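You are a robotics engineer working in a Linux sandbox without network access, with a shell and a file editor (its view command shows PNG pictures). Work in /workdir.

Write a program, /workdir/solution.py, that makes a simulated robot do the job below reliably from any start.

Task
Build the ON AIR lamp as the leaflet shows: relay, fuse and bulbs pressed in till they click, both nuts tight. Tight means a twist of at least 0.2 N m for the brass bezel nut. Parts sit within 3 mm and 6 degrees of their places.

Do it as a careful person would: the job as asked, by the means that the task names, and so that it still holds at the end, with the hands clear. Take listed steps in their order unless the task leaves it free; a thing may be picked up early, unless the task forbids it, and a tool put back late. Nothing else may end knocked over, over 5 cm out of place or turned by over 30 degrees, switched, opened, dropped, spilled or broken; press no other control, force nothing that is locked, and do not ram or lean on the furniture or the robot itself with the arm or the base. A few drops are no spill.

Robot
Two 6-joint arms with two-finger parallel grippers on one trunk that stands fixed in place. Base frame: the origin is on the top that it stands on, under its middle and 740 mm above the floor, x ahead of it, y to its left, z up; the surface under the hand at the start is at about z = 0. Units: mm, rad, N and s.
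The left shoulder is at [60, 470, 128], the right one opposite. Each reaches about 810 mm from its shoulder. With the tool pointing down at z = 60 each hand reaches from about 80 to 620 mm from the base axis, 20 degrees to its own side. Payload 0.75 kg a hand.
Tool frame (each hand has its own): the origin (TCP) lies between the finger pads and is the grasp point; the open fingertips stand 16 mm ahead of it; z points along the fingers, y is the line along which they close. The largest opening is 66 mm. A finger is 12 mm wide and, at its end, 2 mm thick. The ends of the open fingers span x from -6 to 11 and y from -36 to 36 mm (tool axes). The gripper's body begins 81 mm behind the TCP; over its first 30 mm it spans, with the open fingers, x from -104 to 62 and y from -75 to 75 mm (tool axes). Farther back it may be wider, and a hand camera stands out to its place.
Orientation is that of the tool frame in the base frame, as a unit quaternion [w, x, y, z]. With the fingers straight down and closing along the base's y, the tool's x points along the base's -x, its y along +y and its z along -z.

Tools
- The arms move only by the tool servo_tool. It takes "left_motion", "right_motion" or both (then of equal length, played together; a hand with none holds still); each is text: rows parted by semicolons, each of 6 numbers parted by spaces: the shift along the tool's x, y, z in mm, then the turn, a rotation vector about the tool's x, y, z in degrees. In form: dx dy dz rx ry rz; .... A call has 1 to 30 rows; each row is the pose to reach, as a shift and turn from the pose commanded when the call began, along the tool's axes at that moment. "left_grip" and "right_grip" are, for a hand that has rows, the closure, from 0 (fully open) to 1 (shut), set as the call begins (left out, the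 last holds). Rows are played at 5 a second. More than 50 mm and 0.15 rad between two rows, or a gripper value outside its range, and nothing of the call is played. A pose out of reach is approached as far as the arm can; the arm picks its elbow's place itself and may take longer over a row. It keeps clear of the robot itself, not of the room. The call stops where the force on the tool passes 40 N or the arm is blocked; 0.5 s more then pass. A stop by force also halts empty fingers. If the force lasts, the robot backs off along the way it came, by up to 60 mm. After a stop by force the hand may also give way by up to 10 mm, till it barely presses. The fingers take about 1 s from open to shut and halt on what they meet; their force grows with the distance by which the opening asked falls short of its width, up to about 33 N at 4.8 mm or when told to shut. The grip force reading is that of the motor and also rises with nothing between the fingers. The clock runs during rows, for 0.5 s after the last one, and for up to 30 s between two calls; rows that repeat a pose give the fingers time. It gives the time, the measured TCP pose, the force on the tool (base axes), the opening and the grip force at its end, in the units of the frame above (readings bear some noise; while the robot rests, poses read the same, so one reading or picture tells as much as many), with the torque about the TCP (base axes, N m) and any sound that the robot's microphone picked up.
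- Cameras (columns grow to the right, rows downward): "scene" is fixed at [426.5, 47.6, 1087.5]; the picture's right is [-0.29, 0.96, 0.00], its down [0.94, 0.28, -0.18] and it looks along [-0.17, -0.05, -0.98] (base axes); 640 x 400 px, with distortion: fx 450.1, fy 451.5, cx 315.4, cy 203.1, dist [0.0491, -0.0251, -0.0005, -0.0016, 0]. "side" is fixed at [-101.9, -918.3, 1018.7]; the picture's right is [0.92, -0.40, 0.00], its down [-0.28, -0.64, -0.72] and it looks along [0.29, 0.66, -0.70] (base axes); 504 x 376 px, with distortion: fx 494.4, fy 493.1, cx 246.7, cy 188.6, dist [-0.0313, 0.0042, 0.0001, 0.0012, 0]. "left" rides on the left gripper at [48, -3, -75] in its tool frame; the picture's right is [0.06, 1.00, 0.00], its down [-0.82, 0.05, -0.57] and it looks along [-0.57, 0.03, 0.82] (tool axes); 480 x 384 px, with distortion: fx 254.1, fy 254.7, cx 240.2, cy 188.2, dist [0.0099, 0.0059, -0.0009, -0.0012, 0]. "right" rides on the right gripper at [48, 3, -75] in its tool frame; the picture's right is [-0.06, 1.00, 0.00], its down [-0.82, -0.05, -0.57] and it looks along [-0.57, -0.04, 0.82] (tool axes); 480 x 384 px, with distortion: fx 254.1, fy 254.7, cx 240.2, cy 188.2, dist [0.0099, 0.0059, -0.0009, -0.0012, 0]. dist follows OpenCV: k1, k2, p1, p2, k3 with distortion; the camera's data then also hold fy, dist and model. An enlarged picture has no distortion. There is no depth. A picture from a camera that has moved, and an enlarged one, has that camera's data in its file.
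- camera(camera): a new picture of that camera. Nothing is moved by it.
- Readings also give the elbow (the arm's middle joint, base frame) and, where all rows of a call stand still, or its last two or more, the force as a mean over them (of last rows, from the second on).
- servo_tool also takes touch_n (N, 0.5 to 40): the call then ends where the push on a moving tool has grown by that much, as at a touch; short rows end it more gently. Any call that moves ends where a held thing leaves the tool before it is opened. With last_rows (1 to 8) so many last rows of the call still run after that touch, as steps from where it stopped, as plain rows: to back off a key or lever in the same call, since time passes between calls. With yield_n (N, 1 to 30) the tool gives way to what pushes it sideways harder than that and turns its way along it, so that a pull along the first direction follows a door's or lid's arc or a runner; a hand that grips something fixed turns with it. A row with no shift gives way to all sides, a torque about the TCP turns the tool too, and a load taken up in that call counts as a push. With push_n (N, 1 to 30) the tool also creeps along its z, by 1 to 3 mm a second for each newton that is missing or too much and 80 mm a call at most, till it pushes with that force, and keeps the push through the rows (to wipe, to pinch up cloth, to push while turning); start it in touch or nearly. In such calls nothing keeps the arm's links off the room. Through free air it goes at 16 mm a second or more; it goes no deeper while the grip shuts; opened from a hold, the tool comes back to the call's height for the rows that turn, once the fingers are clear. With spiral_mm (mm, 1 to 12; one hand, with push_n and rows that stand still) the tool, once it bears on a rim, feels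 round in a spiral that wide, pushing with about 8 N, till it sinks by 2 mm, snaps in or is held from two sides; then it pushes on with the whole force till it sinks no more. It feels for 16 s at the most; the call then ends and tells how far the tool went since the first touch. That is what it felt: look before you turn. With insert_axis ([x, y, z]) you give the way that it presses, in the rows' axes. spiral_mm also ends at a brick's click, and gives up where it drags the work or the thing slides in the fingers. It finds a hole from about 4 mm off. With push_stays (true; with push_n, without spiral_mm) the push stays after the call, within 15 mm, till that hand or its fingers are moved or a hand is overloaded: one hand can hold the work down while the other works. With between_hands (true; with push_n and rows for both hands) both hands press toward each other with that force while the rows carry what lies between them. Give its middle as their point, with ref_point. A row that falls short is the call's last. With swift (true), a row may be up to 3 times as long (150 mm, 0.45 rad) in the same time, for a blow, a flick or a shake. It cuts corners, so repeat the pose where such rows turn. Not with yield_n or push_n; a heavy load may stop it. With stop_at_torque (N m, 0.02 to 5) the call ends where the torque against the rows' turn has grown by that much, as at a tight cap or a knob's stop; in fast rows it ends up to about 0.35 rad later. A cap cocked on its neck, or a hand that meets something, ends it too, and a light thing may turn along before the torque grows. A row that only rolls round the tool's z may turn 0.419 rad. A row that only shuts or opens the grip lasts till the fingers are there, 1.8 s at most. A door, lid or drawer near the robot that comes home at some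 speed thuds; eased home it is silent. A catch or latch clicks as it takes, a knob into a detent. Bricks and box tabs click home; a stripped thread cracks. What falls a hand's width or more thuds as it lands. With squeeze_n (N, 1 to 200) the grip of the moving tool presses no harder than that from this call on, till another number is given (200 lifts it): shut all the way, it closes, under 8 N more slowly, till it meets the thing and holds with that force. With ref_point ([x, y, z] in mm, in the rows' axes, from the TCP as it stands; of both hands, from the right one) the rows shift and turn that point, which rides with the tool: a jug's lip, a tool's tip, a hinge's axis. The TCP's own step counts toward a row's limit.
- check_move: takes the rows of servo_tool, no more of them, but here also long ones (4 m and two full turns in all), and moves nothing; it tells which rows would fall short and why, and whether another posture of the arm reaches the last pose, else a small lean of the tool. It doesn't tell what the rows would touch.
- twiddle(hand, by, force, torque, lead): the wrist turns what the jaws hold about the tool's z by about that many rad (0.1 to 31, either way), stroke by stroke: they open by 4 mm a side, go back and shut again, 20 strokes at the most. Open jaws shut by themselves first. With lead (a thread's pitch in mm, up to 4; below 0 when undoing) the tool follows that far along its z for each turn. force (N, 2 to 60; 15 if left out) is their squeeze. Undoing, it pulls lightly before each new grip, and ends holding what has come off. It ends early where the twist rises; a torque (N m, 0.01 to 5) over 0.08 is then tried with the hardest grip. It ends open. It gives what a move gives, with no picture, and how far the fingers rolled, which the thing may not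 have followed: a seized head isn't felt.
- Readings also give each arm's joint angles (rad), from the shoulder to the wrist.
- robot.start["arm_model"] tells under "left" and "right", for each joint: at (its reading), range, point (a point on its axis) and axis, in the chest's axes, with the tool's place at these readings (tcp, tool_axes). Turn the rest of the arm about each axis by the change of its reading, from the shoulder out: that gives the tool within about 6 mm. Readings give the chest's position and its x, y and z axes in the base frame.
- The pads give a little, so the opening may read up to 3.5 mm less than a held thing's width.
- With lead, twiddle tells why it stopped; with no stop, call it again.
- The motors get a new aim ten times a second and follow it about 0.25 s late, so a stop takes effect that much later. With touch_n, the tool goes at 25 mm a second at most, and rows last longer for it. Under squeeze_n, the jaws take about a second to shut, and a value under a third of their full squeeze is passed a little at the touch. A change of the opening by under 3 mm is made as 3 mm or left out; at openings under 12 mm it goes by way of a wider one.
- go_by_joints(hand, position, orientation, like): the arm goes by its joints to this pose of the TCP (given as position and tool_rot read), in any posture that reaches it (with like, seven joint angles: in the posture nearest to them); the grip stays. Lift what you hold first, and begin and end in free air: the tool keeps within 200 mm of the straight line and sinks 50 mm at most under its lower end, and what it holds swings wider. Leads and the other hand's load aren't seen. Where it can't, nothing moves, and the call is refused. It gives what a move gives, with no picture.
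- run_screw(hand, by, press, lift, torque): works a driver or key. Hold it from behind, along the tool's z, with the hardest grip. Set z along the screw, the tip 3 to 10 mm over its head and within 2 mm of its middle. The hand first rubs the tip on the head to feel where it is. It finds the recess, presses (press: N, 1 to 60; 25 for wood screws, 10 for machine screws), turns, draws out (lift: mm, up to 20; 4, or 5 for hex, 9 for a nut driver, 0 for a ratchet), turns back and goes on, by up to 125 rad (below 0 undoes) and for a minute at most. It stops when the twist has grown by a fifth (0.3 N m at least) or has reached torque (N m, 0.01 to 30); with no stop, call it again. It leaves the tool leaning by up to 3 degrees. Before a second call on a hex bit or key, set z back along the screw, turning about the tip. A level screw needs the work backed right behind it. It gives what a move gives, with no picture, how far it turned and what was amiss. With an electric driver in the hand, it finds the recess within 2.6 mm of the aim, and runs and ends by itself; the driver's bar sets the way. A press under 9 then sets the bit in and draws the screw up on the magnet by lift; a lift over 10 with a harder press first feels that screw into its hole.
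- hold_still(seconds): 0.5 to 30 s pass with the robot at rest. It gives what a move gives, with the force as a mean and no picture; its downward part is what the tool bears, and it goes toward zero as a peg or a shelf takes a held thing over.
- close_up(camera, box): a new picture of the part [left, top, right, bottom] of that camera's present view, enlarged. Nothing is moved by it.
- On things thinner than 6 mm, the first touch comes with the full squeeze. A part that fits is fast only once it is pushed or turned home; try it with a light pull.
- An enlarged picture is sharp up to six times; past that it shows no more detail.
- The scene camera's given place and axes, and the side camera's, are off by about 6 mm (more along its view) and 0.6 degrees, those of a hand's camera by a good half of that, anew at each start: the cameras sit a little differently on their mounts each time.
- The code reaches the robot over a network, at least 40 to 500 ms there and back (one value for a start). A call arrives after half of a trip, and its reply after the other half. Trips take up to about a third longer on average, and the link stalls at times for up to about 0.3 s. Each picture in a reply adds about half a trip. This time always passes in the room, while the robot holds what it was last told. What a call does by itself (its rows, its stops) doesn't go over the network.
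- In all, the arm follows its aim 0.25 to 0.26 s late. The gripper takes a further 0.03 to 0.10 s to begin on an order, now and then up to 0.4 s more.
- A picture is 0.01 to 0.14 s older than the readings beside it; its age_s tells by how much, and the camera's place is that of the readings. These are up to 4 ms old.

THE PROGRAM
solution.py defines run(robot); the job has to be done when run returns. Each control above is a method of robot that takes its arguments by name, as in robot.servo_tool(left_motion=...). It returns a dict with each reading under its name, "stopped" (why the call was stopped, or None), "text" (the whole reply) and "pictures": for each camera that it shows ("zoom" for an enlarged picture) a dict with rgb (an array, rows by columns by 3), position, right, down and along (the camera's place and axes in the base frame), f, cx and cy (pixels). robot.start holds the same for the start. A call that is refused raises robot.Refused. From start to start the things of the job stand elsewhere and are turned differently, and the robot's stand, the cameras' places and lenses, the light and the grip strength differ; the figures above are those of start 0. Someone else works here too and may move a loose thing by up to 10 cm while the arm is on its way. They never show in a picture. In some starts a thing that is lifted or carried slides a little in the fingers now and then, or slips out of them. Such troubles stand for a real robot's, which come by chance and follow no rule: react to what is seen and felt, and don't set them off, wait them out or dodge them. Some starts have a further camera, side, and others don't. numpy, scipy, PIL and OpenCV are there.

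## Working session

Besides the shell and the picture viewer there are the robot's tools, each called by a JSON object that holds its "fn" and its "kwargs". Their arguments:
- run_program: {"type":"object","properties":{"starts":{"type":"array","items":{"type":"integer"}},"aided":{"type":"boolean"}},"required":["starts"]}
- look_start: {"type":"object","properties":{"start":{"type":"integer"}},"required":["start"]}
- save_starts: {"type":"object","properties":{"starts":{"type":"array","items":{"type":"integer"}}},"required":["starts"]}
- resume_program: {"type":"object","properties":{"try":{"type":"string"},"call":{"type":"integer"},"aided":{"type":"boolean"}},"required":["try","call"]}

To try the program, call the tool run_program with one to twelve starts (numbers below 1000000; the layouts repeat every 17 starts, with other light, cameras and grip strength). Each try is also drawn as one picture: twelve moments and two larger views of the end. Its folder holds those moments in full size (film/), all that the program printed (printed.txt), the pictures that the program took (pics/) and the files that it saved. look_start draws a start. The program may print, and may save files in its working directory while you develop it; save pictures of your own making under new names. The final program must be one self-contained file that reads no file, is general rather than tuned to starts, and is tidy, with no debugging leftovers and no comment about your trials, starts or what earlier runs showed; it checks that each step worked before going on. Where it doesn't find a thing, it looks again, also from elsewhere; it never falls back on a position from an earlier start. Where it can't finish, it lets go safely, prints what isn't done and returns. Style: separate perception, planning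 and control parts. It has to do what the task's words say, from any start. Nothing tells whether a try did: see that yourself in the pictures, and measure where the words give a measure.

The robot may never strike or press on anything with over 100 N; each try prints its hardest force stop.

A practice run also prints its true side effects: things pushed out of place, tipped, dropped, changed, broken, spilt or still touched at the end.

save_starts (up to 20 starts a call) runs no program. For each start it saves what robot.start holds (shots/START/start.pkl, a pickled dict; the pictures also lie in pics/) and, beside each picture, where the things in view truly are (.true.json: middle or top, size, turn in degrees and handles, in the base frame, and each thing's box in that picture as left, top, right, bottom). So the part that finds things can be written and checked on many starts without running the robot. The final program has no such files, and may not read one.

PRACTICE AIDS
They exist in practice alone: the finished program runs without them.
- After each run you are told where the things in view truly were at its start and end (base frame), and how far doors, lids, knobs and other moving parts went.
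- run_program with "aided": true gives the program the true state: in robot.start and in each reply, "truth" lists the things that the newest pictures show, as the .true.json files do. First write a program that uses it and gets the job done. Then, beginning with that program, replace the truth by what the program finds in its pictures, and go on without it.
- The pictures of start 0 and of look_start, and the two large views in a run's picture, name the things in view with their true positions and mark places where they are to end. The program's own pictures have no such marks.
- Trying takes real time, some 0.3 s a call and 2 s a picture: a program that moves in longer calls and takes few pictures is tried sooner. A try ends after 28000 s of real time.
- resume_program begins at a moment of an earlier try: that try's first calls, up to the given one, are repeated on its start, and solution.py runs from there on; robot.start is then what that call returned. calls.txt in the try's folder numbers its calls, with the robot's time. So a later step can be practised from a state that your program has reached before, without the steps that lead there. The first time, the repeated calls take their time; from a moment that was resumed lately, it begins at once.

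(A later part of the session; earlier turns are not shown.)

```bash
cd /workdir; cat src/i_skills.py
```

```text
# ======================================================================================
# Control, part 3: taking, laying down, inserting, pressing and screwing on.
# ======================================================================================

HOME = 1.3  # A part that is seen less than this over its seat is down on it.
TOO_DEEP = 3.0  # A held part that seems this far under its seat has moved in the fingers.
CLICK_FORCES = (12, 18, 24, 30)
NUT_OPENING, NUT_TIPS = 35.0, 5.5  # The fingertips stay this high over the nut's seat, to clear the lenses.
ROLL_RANGE, PITCH = 165.0, 1.0
SNUG, TIGHT = 0.12, 0.32  # N m


def along(direction, distance, T):
    return shift(*distance * direction) @ T


class Grasp:
    """A part in a hand; held is that part in the tool frame, origin the tool's pose where it was taken."""

    def __init__(self, take, put, part, held):
        self.arm, self.hold, self.opening, self.put = take.arm, take.hold, take.opening, put
        self.part, self.held, self.origin = part, held, take.arm.tool

    @property
    def placed(self):
        return self.held.at(self.arm.tool @ self.held.T)


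class Worker:
    """Carries out the legs that the planner gives, with one arm at a time."""

    def __init__(self, bench):
        self.bench, self.rig = bench, bench.rig
        self.grasp, self.arm = None, None

    def planner(self, part, without=None):
        return Planner(self.rig.arms, self.bench.others(without), self.bench.heaps, part)

    def plan(self, part, seat):
        """The next leg that takes a part toward its seat; a loose thing in the way is laid aside first."""
        goal = self.bench.place_of(seat)
        leg = self.planner(part).plan(goal)
        if leg is None:
            self.make_room(part, goal)
            leg = self.planner(part).plan(goal)
        if leg is None:
            raise Setback(f"the {part} cannot be taken where it lies")
        dev_plan(part, leg)  # DEV
        return leg

    def make_room(self, part, goal):
        """Lays aside the one loose thing, if there is one, without which a part could be brought to its goal."""
        points = (part.middle, goal[:3, 3])
        loose = [thing for thing in self.bench.others(part)[1:] if not (thing.fitted or thing.seat)]
        nearest = [thing for reach in (25, 50, 100) for point in points for thing in near(loose, point, reach)]
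        for thing in dict.fromkeys(nearest):
            leg = self.planner(part, thing).plan(goal) and self.planner(thing).aside(points)
            if leg:
                views = self.bench.examine(self.employ(leg[0].arm), thing)
                take, put = self.planner(thing).aside(points) or leg
                dev_plan(thing, (take, put, False))  # DEV
                self.take(thing, take, put, views)
                return self.lay_down(put)

    def nearest_arm(self, part):
        return min(self.rig.arms, key=lambda arm: np.linalg.norm(arm.shoulder - part.middle))

    def employ(self, arm):
        self.bench.employ(arm)
        self.arm = arm
        return arm

    def hover(self, tool, height, opening=None):
        """Brings the tool to about this height over a pose; the fingers first close to an opening if it is tight."""
        arm, space = self.arm, self.bench.space()
        stops = space.raised(arm, tool, height) or space.raised(arm, tool, max(height - 20, 26))
        if not stops:
            raise Setback("a pose is out of reach")
        if opening is not None and not space.free(arm.calibration.tool(stops[0]), mitten(round(arm.width)), 6):
            self.rig.grip(arm, opening)
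        self.bench.travel(arm, stops[0], self.grasp)

    def rise(self, direction=UP):
        """Draws the tool straight away, and a held frame clear off the studs; then on as far as the arm reaches."""
        arm, start, straight = self.arm, self.arm.tool, 18.0
        if self.grasp and self.grasp.part.kind in FRAMES:
            bottom = self.grasp.placed.T[:3, 3]
            if ground(bottom, self.bench.things[1:2]) > MAT_TOP:
                straight = max(straight, STUD_TOP + 8 - bottom[2])
        path = [arm.calibration.joints(along(direction, step, start))
                for step in [1.5, 4, *np.linspace(10, straight, int(straight / 9))]]
        path = [q for q in path if q is not None]
        path += self.bench.space().raised(arm, along(direction, straight, start), 27)
        self.rig.follow(arm, path or [arm.q], free=False)
        self.rig.resume(arm)

    def take(self, part, take, put, views):
        """Closes the fingers on a part and lifts it."""
        arm, bench, rig = self.employ(take.arm), self.bench, self.rig
        part.tried.append(take.manner)
        self.hover(take.tool, 45, take.opening)
        bench.open_hand(arm)
        view, screens = bench.look(arm), near(bench.others(part), part.middle, 250)
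        seen, _ = fit_thing(part.at(take.T), [view] + views, screens, (1.0, 1.0, 2.0))
        _, last = fit_thing(seen, [view], screens, (0.3, 0.3, 0.5))
        dev_fit("hover", part.at(take.T), seen, judge(seen, last, view, screens), [view], screens)  # DEV
        if last.count > 30 and judge(seen, last, view, screens) < 0.4:
            raise Setback(f"the {part} has moved")
        bench.watch_things(view, part, [seen])
        tool = seen.T @ take.hold.G
        rig.glide(arm, along(way_out(tool), 20, tool), grip=take.opening)
        rig.settle(arm, along(way_out(tool), 20, tool), 1.2 if take.gap > 3 else 0.6, (0, 0, 12))
        rig.glide(arm, tool, stride=6, free=False)
        rig.settle(arm, tool, 0.7, (0, 0, 12), (1, 1, 1, 0.3, 0.3, 0.3), tries=4)
        held = part.at(inverse(arm.tool) @ seen.T)
        held.T[1, 3] += (inverse(take.hold.G) - held.T)[1] @ (0, 0, part.kind.middle, 1)
        off = to_vector(inverse(tool) @ arm.tool)[:3]  # DEV
        rig.grip(arm, 0)
        dev_note("grasp off", off, "closed", arm.width, take.hold.width)  # DEV
        if not -4 < arm.width - take.hold.width < 2.5:
            rig.grip(arm, take.opening)
            raise Setback(f"the fingers missed the {part}")
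        self.grasp = Grasp(take, put, part, held)
        self.rise(way_out(tool))
        bench.in_hand(self.grasp)

    def present(self, goal, height):
        """Carries the held part to this height over a pose; gives the pose that it will have there, and a view."""
        grasp = self.grasp
        hold = Hold(inverse(grasp.held.T), grasp.hold.width, grasp.hold.lean, 0.0)
        put = self.planner(grasp.part).put(self.arm, hold, goal)
        if put is None:
            slip = np.abs(to_vector(grasp.held.T @ grasp.hold.G))
            if slip[:3].max() > 3 or slip[3:].max() > 7:
                raise Setback(f"the {grasp.part} cannot be put down as it is held")
            put = Stance(self.arm, hold, nearest_alike(grasp.part, goal, grasp.put.T), grasp.put.gap, 0.0)
        self.hover(put.tool, height)
        grasp.opening = min(grasp.opening, put.opening)
        view = self.bench.in_hand(grasp)
        self.bench.watch_things(view, grasp.part, [grasp.placed])
        return put.T, view

    def release(self):
        """Takes the push off, opens the fingers and draws them away."""
        arm, grasp = self.arm, self.grasp
        grasp.part.T = grasp.placed.T
        self.rig.relax(arm)
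        self.rig.grip(arm, max(grasp.opening, min(grasp.hold.width + 5, WIDEST)))
        self.grasp = None
        self.rise(way_out(arm.tool))

    def set_down(self, tool):
        self.rig.glide(self.arm, along(UP, 3, tool), stride=10)
        self.rig.glide(self.arm, along(UP, -0.5, tool), free=False)
        self.release()

    def lay_down(self, put):
        T, _ = self.present(put.T, 35)
        self.set_down(T @ inverse(self.grasp.held.T))

    def put_back(self):
        """Lays the held part down where it was taken, however it sits in the fingers now."""
        grasp = self.grasp
        lowest = [apply(T, grasp.part.shape.cloud)[:, 2].min() for T in (grasp.part.T, grasp.origin @ grasp.held.T)]
        tool = along(UP, max(lowest[0] - lowest[1], 0), grasp.origin)
        self.hover(tool, 35)
        self.set_down(tool)

    def bring(self, part, seat):
        """Takes a part so that it can go into its seat, by way of a free spot where one hold cannot do it.

        One that stands in its socket already is left there, since a pull on it would lift the lamp.
        """
        for _ in range(4):
            rough = self.planner(part).plan(self.bench.place_of(seat))
            views = self.bench.examine(self.employ(rough[0].arm if rough else self.nearest_arm(part)), part)
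            if self.bench.stands_in(part, seat):
                part.seat = seat
                return
            take, put, last = self.plan(part, seat)
            self.take(part, take, put, views)
            if last:
                return
            self.lay_down(put)
        raise Setback(f"the {part} could not be laid out for its last leg")

    def height_over(self, tool):
        """How high the held part is over where it would be with the tool at this pose."""
        return (self.grasp.placed.T - tool @ self.grasp.held.T)[2, 3]

    def beside(self, tool):
        """How far the held part is to the side of where it would be with the tool at this pose."""
        return (self.grasp.placed.T - tool @ self.grasp.held.T)[:2, 3]

    def dip(self, tool, entry, depth):
        """Lines the held part up just over its entry height, then lowers it by the shoulder joint alone,
        since every joint that turns adds its scatter."""
        arm, held = self.arm, self.grasp.held
        q = arm.joints(along(UP, entry, tool))
        tip, step = held.T[:3, 3], np.eye(6)[1] * 1e-3
        step = step / (apply(arm.calibration.tool(q), tip) - apply(arm.calibration.tool(q + step), tip))[2]
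        start = arm.calibration.tool(q - 2.8 * step)
        turns = (0.3, 0.3, 0.2) if held.kind in PARTS else (1.2, 0.5, 2.8)
        self.rig.glide(arm, along(UP, 1.5, start), stride=6)
        error = self.rig.settle(arm, start, 0.35 if held.kind in PINS else 0.45, tip, (1, 1, 0.4) + turns)
        if error > 4:
            raise Setback(f"something is in the way of the {held}")
        way = self.height_over(tool) - entry + depth
        self.rig.follow(arm, [arm.q + share * way * step for share in (0.25, 0.5, 0.75, 1)], free=False)
        dev_note("lined up", error, SETTLES[-1][0], "sunk", entry - self.height_over(tool), (self.grasp.placed.T - tool @ held.T)[:2, 3], arm.force)  # DEV

    def enter(self, tool, seat, depth):
        """Dips the held part into its seat; where it comes down beside its line and bears there, it is aimed anew."""
        aim = tool
        for _ in range(4):
            self.dip(aim, seat.entry, depth)
            miss = self.beside(tool)
            if np.linalg.norm(miss) < 1.0 or self.height_over(tool) < seat.entry - 2:
                return
            dev_note("aimed anew", miss)  # DEV
            aim = shift(*-0.6 * miss) @ aim

    def push(self, tool, force):
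        """Pushes the held part straight down, on the line to where it would be with the tool at this pose."""
        self.rig.push(self.arm, along(UP, self.height_over(tool), tool), self.grasp.held.T[:3, 3], force)
        dev_note("push", force, (self.grasp.placed.T - tool @ self.grasp.held.T)[:3, 3], self.arm.force)  # DEV

    def feel(self):
        """Feels round with the held part until it sinks."""
        self.rig.play(self.arm, [self.arm.aim] * 3, spiral_mm=3, push_n=8,
                      insert_axis=[float(v) for v in -self.arm.tool[2, :3]])

    def slip(self):
        """How far the held part has slid in the fingers since it was last measured; infinite if it is not seen."""
        before = self.grasp.held.T[:3, 3]
        try:
            self.bench.in_hand(self.grasp, learn=False)
        except Setback:
            return np.inf
        return np.linalg.norm(self.grasp.held.T[:3, 3] - before)

    def drive(self, tool, seat):
        """Gets a bulb, the fuse or the relay into its socket and pushes until it clicks.

        Tells whether the socket was felt to catch it.
        """
        self.enter(tool, seat, 3.5)
        for force in (7, 12):
            if self.height_over(tool) > seat.entry - 2:
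                self.push(tool, force)
        if self.height_over(tool) > seat.entry - 2:
            self.feel()
            if not self.clicked(seat) and self.slip() > 1.5:
                return False
        caught = False
        for force in CLICK_FORCES:
            if -TOO_DEEP < self.height_over(tool) < seat.entry - 2 and not self.clicked(seat):
                self.push(tool, force)
                caught |= 0 < self.height_over(tool) < seat.entry - 2 and np.linalg.norm(self.beside(tool)) < 1.5
        return caught

    def lower(self, tool, seat):
        """Lowers a frame, a lens or a nut in short stages; where it bears on a rim, it feels for the way in."""
        end, felt = THREAD if seat.kind is NUT else 0.0, False
        self.enter(tool, seat, 5.5)
        while (height := self.height_over(tool)) > end + 1.0:
            if height < seat.entry - 1.0:
                self.rig.glide(self.arm, along(UP, max(height - 7, end - 1.5), tool), stride=3.5, free=False)
            if height - self.height_over(tool) < 2.0:
                if felt or self.height_over(tool) < seat.safe:
                    break
                self.feel()
                felt = True

    def clicked(self, seat):
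        return seat.kind in PINS and seat in self.rig.clicked

    def stays(self, seat, goal, caught):
        """Whether the held part is so far in its seat, which is at this pose, that it may be let go."""
        if self.clicked(seat):
            return True
        unseen = self.slip() == np.inf
        off = (self.grasp.placed.T - goal)[:3, 3]
        if off[2] < -TOO_DEEP or unseen and seat.kind in PINS:
            if not caught:
                raise Setback(f"the {self.grasp.part} has moved in the fingers")
            return True
        return off[2] < (seat.entry - 1.5 if caught else seat.safe) and np.linalg.norm(off[:2]) < 6

    def insert(self, seat):
        """Puts the held part into its seat and lets go of it."""
        grasp, bench = self.grasp, self.bench
        self.rig.clicked.discard(seat)
        for _ in range(3):
            planned = bench.place_of(seat)
            T, view = self.present(planned, seat.entry + 17)
            goal = bench.sight_seat(seat, view, grasp.placed) @ inverse(planned) @ T
            tool, caught = goal @ inverse(grasp.held.T), False
            if seat.kind in PINS:
                caught = self.drive(tool, seat)
            else:
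                self.lower(tool, seat)
            dev_note("inserted", (grasp.placed.T - goal)[:3, 3], angle_between(grasp.placed.T[:3, 2], UP), self.arm.force, caught)  # DEV
            if self.stays(seat, goal, caught):
                grasp.part.seat = seat
                return self.release()
            self.rise()
        raise Setback(f"the {grasp.part} does not go into its seat")

    def stand_over(self, part, point, tip, opening):
        """Brings an arm straight down over a point; gives the tool's pose at that point."""
        found = self.planner(part).upright(point, tip, opening, self.arm)
        if found is None:
            raise Setback(f"the {part} cannot be reached from above")
        self.employ(found[0])
        self.hover(found[1], 30, opening)
        self.rig.grip(self.arm, opening)
        return found[1]

    def press(self, part, seat, forces):
        """Presses on a part's top with shut fingers, harder and harder until it clicks."""
        rig, tip = self.rig, (2.5, 0, FINGERTIP)
        tool = self.stand_over(part, apply(part.T, (0, 0, part.kind.height)), tip, 0)
        arm = self.arm
        rig.glide(arm, along(UP, 4, tool), stride=8)
        rig.settle(arm, along(UP, 2.5, tool), 0.6, tip)
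        rig.glide(arm, along(UP, -1.5, tool), stride=1.5, free=False)
        for force in forces:
            rig.push(arm, along(UP, apply(arm.tool - tool, tip)[2], tool), tip, force)
            drift = apply(arm.tool - tool, tip)
            dev_note("pressed", force, drift, arm.force)  # DEV
            if self.clicked(seat) or np.linalg.norm(drift[:2]) > 3.5:
                break
        rig.relax(arm)
        self.rise()

    def screw(self, nut, seat):
        """Runs a nut down its stud stroke by stroke, centring on it anew each time, and tightens it."""
        rig, level = self.rig, self.bench.place_of(seat)[2, 3]
        self.stand_over(nut, np.r_[nut.T[:2, 3], level + NUT_TIPS], (0, 0, FINGERTIP), NUT_OPENING)
        arm = self.arm
        for _ in range(16):
            rig.roll(arm, -ROLL_RANGE - arm.roll, 23)
            self.centre_on(nut, seat, level + NUT_TIPS + FINGERTIP)
            rig.grip(arm, 0)
            if not self.holds_nut():
                raise Setback("the fingers missed the nut")
            t0 = arm.tool  # DEV
            stopped = rig.roll(arm, ROLL_RANGE - arm.roll, 14, stop_at_torque=SNUG)
            dev_note("stroke", arm.roll, arm.torque[2], arm.twist, arm.width, (arm.tool - t0)[:3, 3])  # DEV
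            nut.T[2, 3] = max(nut.T[2, 3] - PITCH * (arm.roll + ROLL_RANGE) / 360, level)
            tight = (stopped or arm.twist > SNUG) and self.tighten()
            rig.relax(arm)
            rig.grip(arm, NUT_OPENING)
            if tight:
                return self.rise()
        raise Setback("the nut does not get tight")

    def holds_nut(self):
        return 21 < self.arm.width < 27

    def centre_on(self, nut, seat, height):
        """Sets the open hand, at whatever roll it has, on a nut's axis with the tool at this height."""
        arm, point = self.arm, (0, 0, 12)

        def goal():
            return frame(np.r_[nut.T[:2, 3], height], -UP, arm.tool[:3, 1])
        if arm.tool[2, 3] > height + 10:
            self.bench.on_stud(arm, nut, seat)
            self.rig.glide(arm, along(UP, 16, goal()), stride=8)
            self.rig.settle(arm, along(UP, 16, goal()), 1.0, point)
            self.rig.glide(arm, goal(), stride=5, free=False)
        self.bench.on_stud(arm, nut, seat)
        self.rig.settle(arm, goal(), 0.6, point, (1, 1, 0.7, 0.4, 0.4, 0.01), tries=6)
        self.rig.relax(arm)
        dev_note("centred", SETTLES[-1][1], SETTLES[-1][0], (arm.tool - goal())[:3, 3])  # DEV

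    def tighten(self):
        """Turns on in small steps until the twist of a tight nut is reached; tells whether it was."""
        arm, twists = self.arm, [0.0]
        readings = []  # DEV
        while self.holds_nut() and arm.roll < ROLL_RANGE + 3 and len(twists) < 14 \
                and twists[-1] > 0.6 * max(twists) - 0.03:
            if self.rig.roll(arm, 2.0 if twists[-1] > 0.7 * TIGHT else 4.0, 2):
                break
            twists.append(arm.twist)
            readings.append(arm.torque[2])  # DEV
            if twists[-1] > TIGHT and arm.torque[2] > 0.87 * TIGHT:
                dev_note("tight", np.array(twists), np.array(readings))  # DEV
                return True
        dev_note("not tight", np.array(twists), np.array(readings))  # DEV
        return False

    def secure(self, part, seat):
        """Makes a part that stands in its seat fast there, and checks that it is."""
        arm = self.arm if self.arm.tool[2, 3] < 200 else self.nearest_arm(part)
        height = self.bench.inspect(self.employ(arm), part, seat)
        for attempt in range(3):
            silent = seat.kind in PINS and not self.clicked(seat)
            dev_note("height", height, "silent" if silent else "")  # DEV
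            if seat.kind is NUT and (attempt == 0 or height > HOME):
                self.screw(part, seat)
            elif seat.kind in PINS and (silent or height > 2 * HOME):
                self.press(part, seat, CLICK_FORCES + (35,) * attempt)
            elif seat.kind is LENS and height > HOME:
                self.press(part, seat, (4, 6 + 3 * attempt))
            else:
                break
            height = self.bench.inspect(self.arm, part, seat)
        if height > (HOME if seat.kind in PINS and not self.clicked(seat) else 2 * HOME):
            if seat.kind not in PINS + (NUT,):
                part.seat = None
            raise Setback(f"the {part} stands {height:.0f} mm too high")
        if seat.kind in PINS and not self.clicked(seat):
            print(f"The {part} is down in its socket and was pressed hard, but no click was heard.")
        place = self.bench.place_of(seat)
        part.T = frame(np.r_[part.T[:2, 3], place[2, 3]], UP, nearest_alike(part, part.T, place)[:3, 1])
        part.fitted = True

    def recover(self):
        """After a setback: lays down what is still held, and takes the hand up into free air."""
        arm = self.arm
        if arm is None:
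            return
        self.rig.call("hold_still", seconds=0.5)
        if self.grasp and not self.grasp.part.seat and arm.width > 0.5 * self.grasp.hold.width:
            try:
                self.rise()
                return self.put_back()
            except Setback as trouble:
                print(f"While putting a part back: {trouble}.")
        self.grasp = None
        self.rig.grip(arm, min(arm.width + 9, WIDEST))
        if arm.tool[2, 3] < 130:
            self.rise(way_out(arm.tool))
        self.rig.resume(arm)
```

```bash
cd /workdir; cat src/g_plan.py
```

```text
# ======================================================================================
# Planning, part 1: the hand, the room around it, and ways through that room.
# ======================================================================================

WIDEST, FINGERTIP, PAD_MIDDLE = 66.0, 16.3, 2.0
DOWN = turn(y=180)
# Sections of a finger: z, from x to x, thickness.
FINGER = ((FINGERTIP, -3, 8, 2.8), (0, -6, 12.5, 8.7), (-16, -8, 18, 13.3), (-46, -12, 28, 22), (-82, -15, 28, 22))
PALM = (Shape().block((-18, 30), (-76, 76), (-108, -79)).block((25, 64), (-26, 26), (-112, -69))
        .block((-124, -30), (-26, 26), (-146, -96)).block((-38, 38), (-42, 42), (-235, -108)))


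@functools.lru_cache(None)
def fingers(opening, grown=0.0):
    """Both fingers at an opening, as a kind of thing in the tool frame."""
    shape = Shape()
    for side in (1, -1):
        shape.solid([(x, side * (opening / 2 + y), z + grown) for z, x0, x1, thickness in FINGER
                     for x in (x0 - grown, x1 + grown) for y in (-grown, thickness + grown)])
    return Kind("fingers", shape, 1, 0.0)


@functools.lru_cache(None)
def mitten(opening, end=FINGERTIP):
    """The fingers, as far as this z, together with the room between them."""
    corners = np.vstack(fingers(opening).shape.corners)
    return Shape().solid(corners[corners[:, 2] <= end])


class Room:
    """Obstacles, given as (shape, pose) pairs."""

    def __init__(self, placed):
        self.planes, bounds = [], []
        for shape, T in placed:
            for corners, planes in zip(shape.corners, shape.planes):
                normals = planes[:, :3] @ T[:3, :3].T
                self.planes.append((normals.T, planes[:, 3] - normals @ T[:3, 3]))
                bounds.append([apply(T, corners).min(0), apply(T, corners).max(0)])
        self.low, self.high = np.array(bounds).transpose(1, 0, 2)
        self.points = np.vstack([apply(T, shape.cloud) for shape, T in placed])

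    def clearance(self, shape, T, enough=10.0):
        """The least distance between a shape at this pose and the obstacles, if it is under enough."""
        points, least = apply(T, shape.cloud), enough
        low, high = points.min(0) - enough, points.max(0) + enough
        close = np.flatnonzero(((self.low < high) & (self.high > low)).all(1))
        for k in close:
            inside = points[((points > self.low[k] - enough) & (points < self.high[k] + enough)).all(1)]
            if len(inside):
                least = min(least, (inside @ self.planes[k][0] + self.planes[k][1]).max(1).min())
        if len(close) and least > 0:
            inside = self.points[((self.points > low) & (self.points < high)).all(1)]
            if len(inside):
                least = min(least, shape.clearance(apply(inverse(T), inside)).min())
        return least


GROUND = Room([(FLOOR, np.eye(4))])


def posture(arm, T):
    """The joint angles for a tool pose and a cost for how awkward they are; infinite if out of reach."""
    q = arm.calibration.joints(T)
    if q is None or (np.abs(q - arm.chain.limits.mean(1)) > np.diff(arm.chain.limits)[:, 0] / 2 - 0.07).any():
        return None, np.inf
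    stretch = np.linalg.norm(T[:3, 3] - arm.chain.lengths[2] * T[:3, 2] - arm.shoulder)
    roll, bend, twist = np.degrees(np.abs(q[3:]))
    if stretch > 588 or bend < 14 or roll > 140:
        return None, np.inf
    return q, (max(stretch - 500, 0) / 90) ** 2 + (max(35 - bend, 0) / 25) ** 2 + 0.3 * (roll / 90) ** 2 \
        + 0.2 * (twist / 170) ** 4


class Space:
    """Where the hands may go among these things and heaps of cloth."""

    def __init__(self, arms, things, heaps):
        self.arms, self.things, self.heaps = arms, things, heaps
        self.cloth = [Room([(heap, np.eye(4))]) for heap in heaps]
        robot = Shape().lathe([(60, 0), (60, 900)], arms[0].calibration.base[:2, 3], sides=12)
        for arm in arms:
            robot.lathe([(108, 0), (108, 210)], arm.shoulder[:2], sides=16)
        self.room = Room([(thing.shape, thing.T) for thing in things] + [(LEAFLET, np.eye(4)), (robot, np.eye(4))])

    def hand_cost(self, T, opening):
        """A cost for the nearness of the palm and the fingers' roots to things, and for brushing cloth."""
        roots = self.room.clearance(mitten(round(opening), -16), T, 7)
        palm = min(self.room.clearance(PALM, T, 16), GROUND.clearance(PALM, T, 16))
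        brush = sum(12 - room.clearance(shape, T, 12) for room in self.cloth
                    for shape in (PALM, fingers(round(opening)).shape))
        return np.inf if palm < 5 or roots < 1.5 else (16 - palm) / 25 + (7 - roots) / 8 + brush / 14

    def clearance(self, T, jaws, enough, held=None):
        """How far the palm, these jaws and a part held in the tool frame keep off everything, if under enough."""
        bodies = [(jaws, T), (PALM, T)] + ([(held.shape, T @ held.T)] if held else [])
        rooms = [GROUND, self.room] + self.cloth
        return min(room.clearance(shape, at, enough) for shape, at in bodies for room in rooms)

    def free(self, T, jaws, margin, held=None):
        return self.clearance(T, jaws, max(margin, 0.0), held) >= margin

    def raised(self, arm, T, height):
        """Joint angles with the tool that much higher, and drawn in or out as far as its reach needs."""
        inward = unit((arm.shoulder - T[:3, 3]) * (1, 1, 0))
        for pull in (0, 15, 30, -30, 60, -60, 100):
            q, _ = posture(arm, shift(*(height * UP + pull * inward)) @ T)
            if q is not None:
                return [q]
        return []

    def way(self, arm, q, held=None):
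        """Joint angles through which the arm gets to q without touching anything, or None."""
        start, goal, jaws = arm.tool, arm.calibration.tool(q), mitten(round(arm.width))
        least = [self.clearance(T, jaws, 14, held) - 1.5 for T in (start, goal)]

        def clear(stops, wanted):
            def margin(T):
                return min(wanted, *(max(m, 0.25 * np.linalg.norm((T - end)[:3, 3]) + min(m, 0))
                                     for m, end in zip(least, (start, goal))))
            return all(self.free(T, jaws, margin(T), held)
                       for a, b in zip(stops, stops[1:]) for T in poses_between(arm, a, b))
        lifts = [[self.raised(arm, T, max(z - T[2, 3], 0)) for T in (start, goal)] for z in (110, 150, 200, 260)]
        for wanted in (12.0, 6.0, 2.0) if least[1] > -2 else ():
            for way in [[]] + [up + down for up, down in lifts]:
                if clear([arm.q] + way + [q], wanted):
                    return way + [q]
            roots = [[[end]] + [[end] + lift[k] for lift in lifts[:2] if lift[k] and clear([end] + lift[k], wanted)]
                     for k, end in enumerate((arm.q, q))]
            way = detour(arm, roots, functools.partial(clear, wanted=wanted))
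            if way:
                return way[1:]
        return None

    def way_to_view(self, arm, target, distance, cost_of_view):
        """The way to joint angles at which the hand's camera looks at a point, or None.

        cost_of_view takes the camera's pose and the joint angles.
        """
        seat, options = arm.calibration.seat(), []
        for yaw, lean, farther in itertools.product(range(0, 360, 20), (-35, -15, 0, 15), (0, 50)):
            camera = turn(z=yaw) @ turn(y=180 + lean) @ pose(rotation=seat[:3, :3])
            camera[:3, 3] = target - (distance + farther) * camera[:3, 2]
            q, cost = posture(arm, camera @ inverse(seat))
            if q is not None:
                line = target - np.outer((20, 40, 60, 80), camera[:3, 2])
                veiled = sum(np.maximum(15 - heap.clearance(line), 0).sum() for heap in self.heaps)
                options.append((cost + cost_of_view(camera, q) + veiled / 12 + farther / 20, q, camera))
        rim = ring(8, 0, sides=4) + target
        screens = [(thing.shape, inverse(thing.T)) for thing in self.things if not near([thing], target, 1)]
        stops = (q for _, q, camera in sorted(options, key=lambda option: option[0])
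                 if not any(shape.hides(apply(T, camera[:3, 3]), apply(T, rim)).sum() > 2 for shape, T in screens)
                 and self.free(camera @ inverse(seat), mitten(WIDEST), 12))
        return next(filter(None, (self.way(arm, q) for q in itertools.islice(stops, 5))), None)


def view_cost(arm, earlier, slant, leeway):
    """A cost for camera poses: near this slant, well apart from earlier views, and not far for the arm."""
    def cost(camera, q):
        apart = min([angle_between(camera[:3, 2], view.T[:3, 2]) for view in earlier] + [50])
        return (50 - apart) / 10 + ((angle_between(camera[:3, 2], -UP) - slant) / leeway) ** 2 \
            + 0.15 * np.abs(q - arm.q).sum()
    return cost


def sweep(a, b):
    """About how far the hand sweeps as the joints turn from a to b."""
    return np.abs(b - a) @ (500, 500, 400, 200, 200, 120)


def poses_between(arm, a, b):
    """Tool poses, about a finger's width apart, as the joints turn evenly from a to b."""
    count = int(sweep(a, b) / 30) + 1
    return (arm.calibration.tool(a + (b - a) * k / count) for k in range(1, count + 1))


def detour(arm, trees, clear):
    """Grows two trees of clear paths toward postures drawn in the open until they meet; gives that path, or None."""
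    random, (a, b) = np.random.default_rng(0), (tree[-1][-1] for tree in trees)
    for spread in np.linspace(0.4, 1.6, 150):
        T = arm.calibration.tool(a + random.random() * (b - a) + spread * random.normal(
            (0, -0.15, -0.1, 0, 0.15, 0), (0.3, 0.2, 0.25, 0.4, 0.3, 0.6)))
        q, cost = posture(arm, T)
        if cost < 1.5 and 110 < T[2, 3] < 330 and T[2, 2] < -0.35:
            paths = [min(tree, key=lambda path: sweep(path[-1], q)) + [q] for tree in trees]
            grown = [clear(path[-2:]) for path in paths]
            if all(grown):
                return paths[0] + paths[1][-2::-1]
            for tree, path in itertools.compress(zip(trees, paths), grown):
                tree.append(path)
    return None


# ======================================================================================
# Planning, part 2: how to hold a part, and in which legs to bring it to its place.
# ======================================================================================

class Hold:
    """A way to hold a part: the tool's pose in the part's frame, and the width between the pads."""

    def __init__(self, G, width, lean, cost):
        self.G, self.width, self.lean, self.cost = G, width, lean, cost


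def side_holds(width, spins, half, low, high, floor, heights, leans, centre=0.0):
    """Holds on two opposite faces, or lines, that span +- half across the part and low to high along it.

    The fingertips stay above floor. Each inner list is one hold at ever smaller depths in the fingers.
    """
    face = np.array(list(itertools.product(np.linspace(-1, 1, 13) * min(half, 12), [0], np.linspace(low, high, 21))))
    tips = [(x, 0, FINGERTIP) for x in FINGER[0][1:3]]
    for spin, height, lean, flip in itertools.product(spins, heights, leans, (0, 180)):
        depths, middle = [], PAD_MIDDLE if lean or half else 0.0
        for depth in (0, 4, 7, 9, 10.5, 12, 13.5, 15):
            G = shift(z=height) @ turn(y=180 + lean) @ turn(z=flip) @ shift(-middle, 0, -depth)
            x, _, z = apply(inverse(G), face).T
            touch = np.c_[x, z][(z < FINGERTIP - 0.5) & (z > -8) & (np.abs(x - PAD_MIDDLE) < 5 + 0.2 * (FINGERTIP - z))]
            spread = np.sqrt(touch.var(0).sum()) if len(touch) > 3 else 0.0
            if apply(G, tips)[:, 2].min() >= floor and spread > 1.2:
                depths.append(Hold(shift(y=centre) @ turn(z=spin) @ G, width, lean, 2.5 / spread + 0.02 * depth))
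        yield sorted(depths, key=lambda hold: hold.cost)


def rescue_holds(length, *plugs):
    """Holds on the two ends, or across the plug, of a part that lies too close to something for any other."""
    for spin, side in itertools.product((0, 90), (90, -90)):
        yield [Hold(shift(z=length / 2) @ turn(z=spin) @ turn(x=side) @ shift(-PAD_MIDDLE, 0, -depth), length, 180, 2.5)
               for depth in (9, 10.5, 12, 13.5)]
    for (spin, width), flip in itertools.product(zip((90, 0), plugs), (0, 180)):
        G = shift(z=-0.5) @ turn(z=spin) @ turn(y=270) @ turn(z=flip)
        yield [Hold(G @ shift(-PAD_MIDDLE, 0, -depth), width, 180, 3.0) for depth in (10.5, 12, 13.5)]


PIN_LEANS = (0, 20, 35, 45, 55, 65, 90, 115, 140)
HOLDS = {BULB: [*side_holds(18.1, [0], 0, 21, 31, 10, (24, 26.5, 29), PIN_LEANS), *rescue_holds(38.7, 9.2)],
         FUSE: [*side_holds(14.1, [0], 0, 9.5, 27.5, 10.5, (17, 20, 23), PIN_LEANS), *rescue_holds(28.8, 8.5)],
         RELAY: [*side_holds(21.6, [0], 8, 9.5, 34.5, 11, (22, 26), PIN_LEANS),
                 *side_holds(16.6, [90], 10.5, 9.5, 34.5, 11, (22, 26), PIN_LEANS), *rescue_holds(34.8, 9.4, 13.8)],
         NUT: [*side_holds(25.2, [0], 0, 4.5, 12.5, 2.4, (8.5,), (0, 20, 35, 50)),
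               *side_holds(25.2, [0], 0, 4.5, 12.5, -9, (8.5,), (70, 90, 130, 150))],
         LENS: [*side_holds(41.6, [90, 270], 18, 10, 20.5, 10.6, (16,), (0, 12, 25)),
                *side_holds(37.2, [0, 180], 20, 10, 20.5, 10.6, (16,), (0, 12, 25))],
         GRID: [*side_holds(58, [90, 270], 146, 0, 40, 12, (30,), (0, 12, 25))],
         BEZEL: [*side_holds(58, [90, 270], 172, 0, 8, 0.5, (4.5,), (0, 12, 25), centre=4.0)]}


def seen_end_on(kind, hold):
    """Whether the hand's camera looks so nearly along a held part that a swing in the fingers would hardly show."""
    return kind in PINS and angle_between(hold.G[2, :3], unit(np.array([46, 0, -83]))) < (12 if kind is BULB else 20)


def alike(part, T):
    """The poses in which a part looks just as it does at T."""
    if not part.kind.period:
        level = np.cross(UP, T[:3, 2])
        T = frame(T[:3, 3], T[:3, 2], level if np.linalg.norm(level) > 0.1 else (0, 1, 0))
    period = 360.0 if part.letter in ("A", "R") else part.kind.period or 15.0
    return [T @ SPINS[int(spin)] for spin in np.arange(0, 360, period)]


def nearest_alike(part, T, other):
    """Of the poses in which a part looks as it does at T, the one that is turned most like another pose."""
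    return min(alike(part, T), key=lambda option: np.abs(option - other)[:3, :3].sum())


SPINS = {spin: turn(z=spin) for spin in range(0, 360, 15)}


class Stance:
    """An arm with a hold on a part that is at a pose."""

    def __init__(self, arm, hold, T, gap, cost):
        self.arm, self.hold, self.T, self.gap, self.cost = arm, hold, T, gap, cost

    @property
    def tool(self):
        return self.T @ self.hold.G

    @property
    def manner(self):
        return self.arm.name, self.hold.width, round(self.hold.lean / 25)

    @property
    def opening(self):
        return min(self.hold.width + 2 * self.gap, WIDEST)


class Planner(Space):
    """Plans for one part among the other things."""

    def __init__(self, arms, things, heaps, part):
        super().__init__(arms, [thing for thing in things if thing is not part], heaps)
        self.part = part

    def stance(self, arm, hold, poses, gaps):
        """The best stance with this hold on the part at one of these poses, or None."""
        options, closed = [], fingers(round(hold.width)).shape
        for T in poses:
            tool = T @ hold.G
            tilt, slope = np.degrees([np.arccos(np.clip(-tool[2, 2], -1, 1)), np.arcsin(min(abs(tool[2, 1]), 1))])
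            if tilt < 68 and slope < 33 and GROUND.clearance(closed, tool, 2) > 0.7:
                options.append((posture(arm, tool)[1] + 0.5 * (tilt / 62) ** 4 + (slope / 18) ** 2, T, tool))
        best, bound = None, np.inf
        for cost, T, tool in sorted(options, key=lambda option: option[0]):
            if not cost < bound or self.room.clearance(closed, tool, 1) < 0.3:
                continue
            for gap, toll in [(gap, toll) for gap, toll in gaps if cost + toll < bound]:
                shape = fingers(round(min(hold.width + 2 * gap, WIDEST))).shape
                clearance = min(self.room.clearance(shape, shift(*lift * way_out(tool)) @ tool, 3) for lift in (0, 8))
                if clearance > min(0.3 * gap, 1.5) and GROUND.clearance(shape, tool, 2) > 0.5:
                    total = cost + toll + 0.1 * (3 - clearance) + self.hand_cost(tool, hold.width + 2 * gap)
                    if total < bound and posture(arm, shift(z=26) @ tool)[0] is not None:
                        best, bound = Stance(arm, hold, T, gap, total), total
                    if total < np.inf:
                        break
        return best

    def take(self, arm, hold, T):
        return self.stance(arm, hold, alike(self.part, T), ((7, 0.0), (4, 0.15), (2.5, 0.7), (1.5, 2.0)))

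    def put(self, arm, hold, T):
        return self.stance(arm, hold, alike(self.part, T), ((7, 0.0), (4, 0.1), (2.5, 0.3)))

    def upright(self, point, tip, opening, at_work):
        """An arm, the one at work if that will do, and its pose straight down with a tip of the tool at a point."""
        options = []
        for arm, yaw in itertools.product(self.arms, range(0, 360, 15)):
            tool = shift(*point) @ turn(z=yaw) @ DOWN @ shift(*-np.asarray(tip))
            q, cost = posture(arm, tool)
            if q is not None and self.free(tool, fingers(opening).shape, 1.0):
                options.append((cost + 0.7 * (arm is not at_work) + 0.1 * abs(q[5] - arm.q[5]), arm, tool))
        return min(options, key=lambda option: option[0])[1:] if options else None

    def takes(self, T):
        """For each kind of hold, the best stance in which the part can be taken at T; the best first."""
        found, arms = [], [arm for arm in self.arms if np.linalg.norm(T[:3, 3] - arm.shoulder) < 760]
        for arm, depths in itertools.product(arms, HOLDS[self.part.kind]):
            stances = filter(None, (self.take(arm, hold, T) for hold in depths))
            best = next(stances, None)
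            if best:
                others = itertools.islice(stances, 2 if best.gap < 7 else 0)
                found.append(min([best, *others], key=lambda take: take.cost + take.hold.cost))
                found[-1].cost += 0.7 * self.part.tried.count(found[-1].manner)
        return sorted(found, key=lambda take: take.cost + take.hold.cost)

    def leg(self, takes, put, bound=np.inf):
        """The best (cost, take, put) under a bound; put(take) gives the stance at the goal."""
        best = (bound, None, None)
        for take in takes:
            if take.cost + take.hold.cost >= best[0]:
                break
            end = put(take)
            if end and take.cost + take.hold.cost + end.cost < best[0]:
                best = (take.cost + take.hold.cost + end.cost, take, end)
        return best

    def stopovers(self, first, goal, shunned=()):
        """For the handiest free spots well off the shunned points, the poses in which an arm may lay the part down."""
        part, spots, plot, yaws = self.part, [], self.part.shape, [0]
        if part.kind in PARTS:
            radius = np.linalg.norm(part.shape.cloud - (0, 0, part.kind.middle), axis=1).max()
            plot, yaws = Shape().lathe([(radius, 1), (radius, 20)], sides=8), range(0, 360, 30)

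        def strain(arm, point, easy=430):
            return (max(np.linalg.norm((point - arm.shoulder)[:2]) - easy, 0) / 100) ** 2
        for x, y in itertools.product((-125, -30, 20, 75, 110, 145), range(-360, 361, 30)):
            spot = np.array([x, y, ground((x, y))])
            if all(room.clearance(plot, shift(*spot) @ shift(z=0.5), 14) >= 14 for room in [self.room] + self.cloth) \
                    and all(plot.clearance(np.array([point - spot]))[0] > 60 for point in shunned):
                onward = min(strain(arm, spot) + strain(arm, goal[:3, 3], 520) for arm in self.arms)
                spots.append((strain(first, spot) + onward + np.linalg.norm(spot - part.middle) / 1000
                              + 0.5 * (spot[2] == 0), tuple(spot)))
        tilt = angle_between(part.T[:3, 2], UP)
        rests = [rest for rest in part.kind.rests if tilt - 105 < angle_between(rest[0][:3, 2], UP) < 100]
        drop = 4.0 if tilt > 135 else 0.0  # The fingers reach past a part that was taken on its head.
        for _, spot in sorted(spots)[:6]:
            yield [shift(*spot) @ shift(z=height + drop) @ turn(z=yaw) @ rest @ shift(z=-part.kind.middle)
                   for rest, height, odds in rests if odds == rests[0][2]
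                   for yaw in yaws if part.kind.period or not yaw or abs(rest[2, 2]) < 0.5]

    def aside(self, shunned):
        """A leg, as (take, put), that lays the part down well off these points; or None."""
        takes = self.takes(self.part.T)[:12]
        for poses in self.stopovers(takes[0].arm, self.part.T, shunned) if takes else ():
            legs = [self.leg(takes, lambda take: self.put(take.arm, take.hold, T)) for T in poses]
            _, take, put = min(legs, key=lambda leg: leg[0])
            if take:
                return take, put
        return None

    def plan(self, goal):
        """The next leg toward the goal as (take, put, whether that is the goal), or None."""
        ends = {}

        def put(take):
            key = (take.arm, take.hold)
            if key not in ends:
                fits = take.hold.lean <= (50 if self.part.kind is NUT else 70)
                ends[key] = self.put(take.arm, take.hold, goal) if fits else None
                if ends[key] and seen_end_on(self.part.kind, take.hold):
                    ends[key].cost += 1.0
            return ends[key]
        takes = self.takes(self.part.T)
        cost, take, end = self.leg(takes, put)
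        best, fallback = (cost, take, end, True), None
        for poses in self.stopovers(takes[0].arm, goal) if takes and cost > 5 and self.part.kind in PARTS else ():
            for T in poses:
                first = self.leg(takes[:12], lambda take: self.put(take.arm, take.hold, T), best[0] - 2)
                if first[1]:
                    fallback = fallback or first
                    second = self.leg(self.takes(T), put, best[0] - first[0] - 1)
                    if second[1]:
                        best = (first[0] + second[0] + 1, first[1], first[2], False)
                    if best[0] < 6:
                        break
            if not best[3]:
                break
        if not best[1] and fallback:
            best = fallback + (False,)
        self.cost = best[0]  # DEV
        return best[1:] if best[1] else None


def way_out(tool):
    """The direction nearest to straight up in which the open fingers slide off a part."""
    return unit(UP - tool[2, 1] * tool[:3, 1])
```

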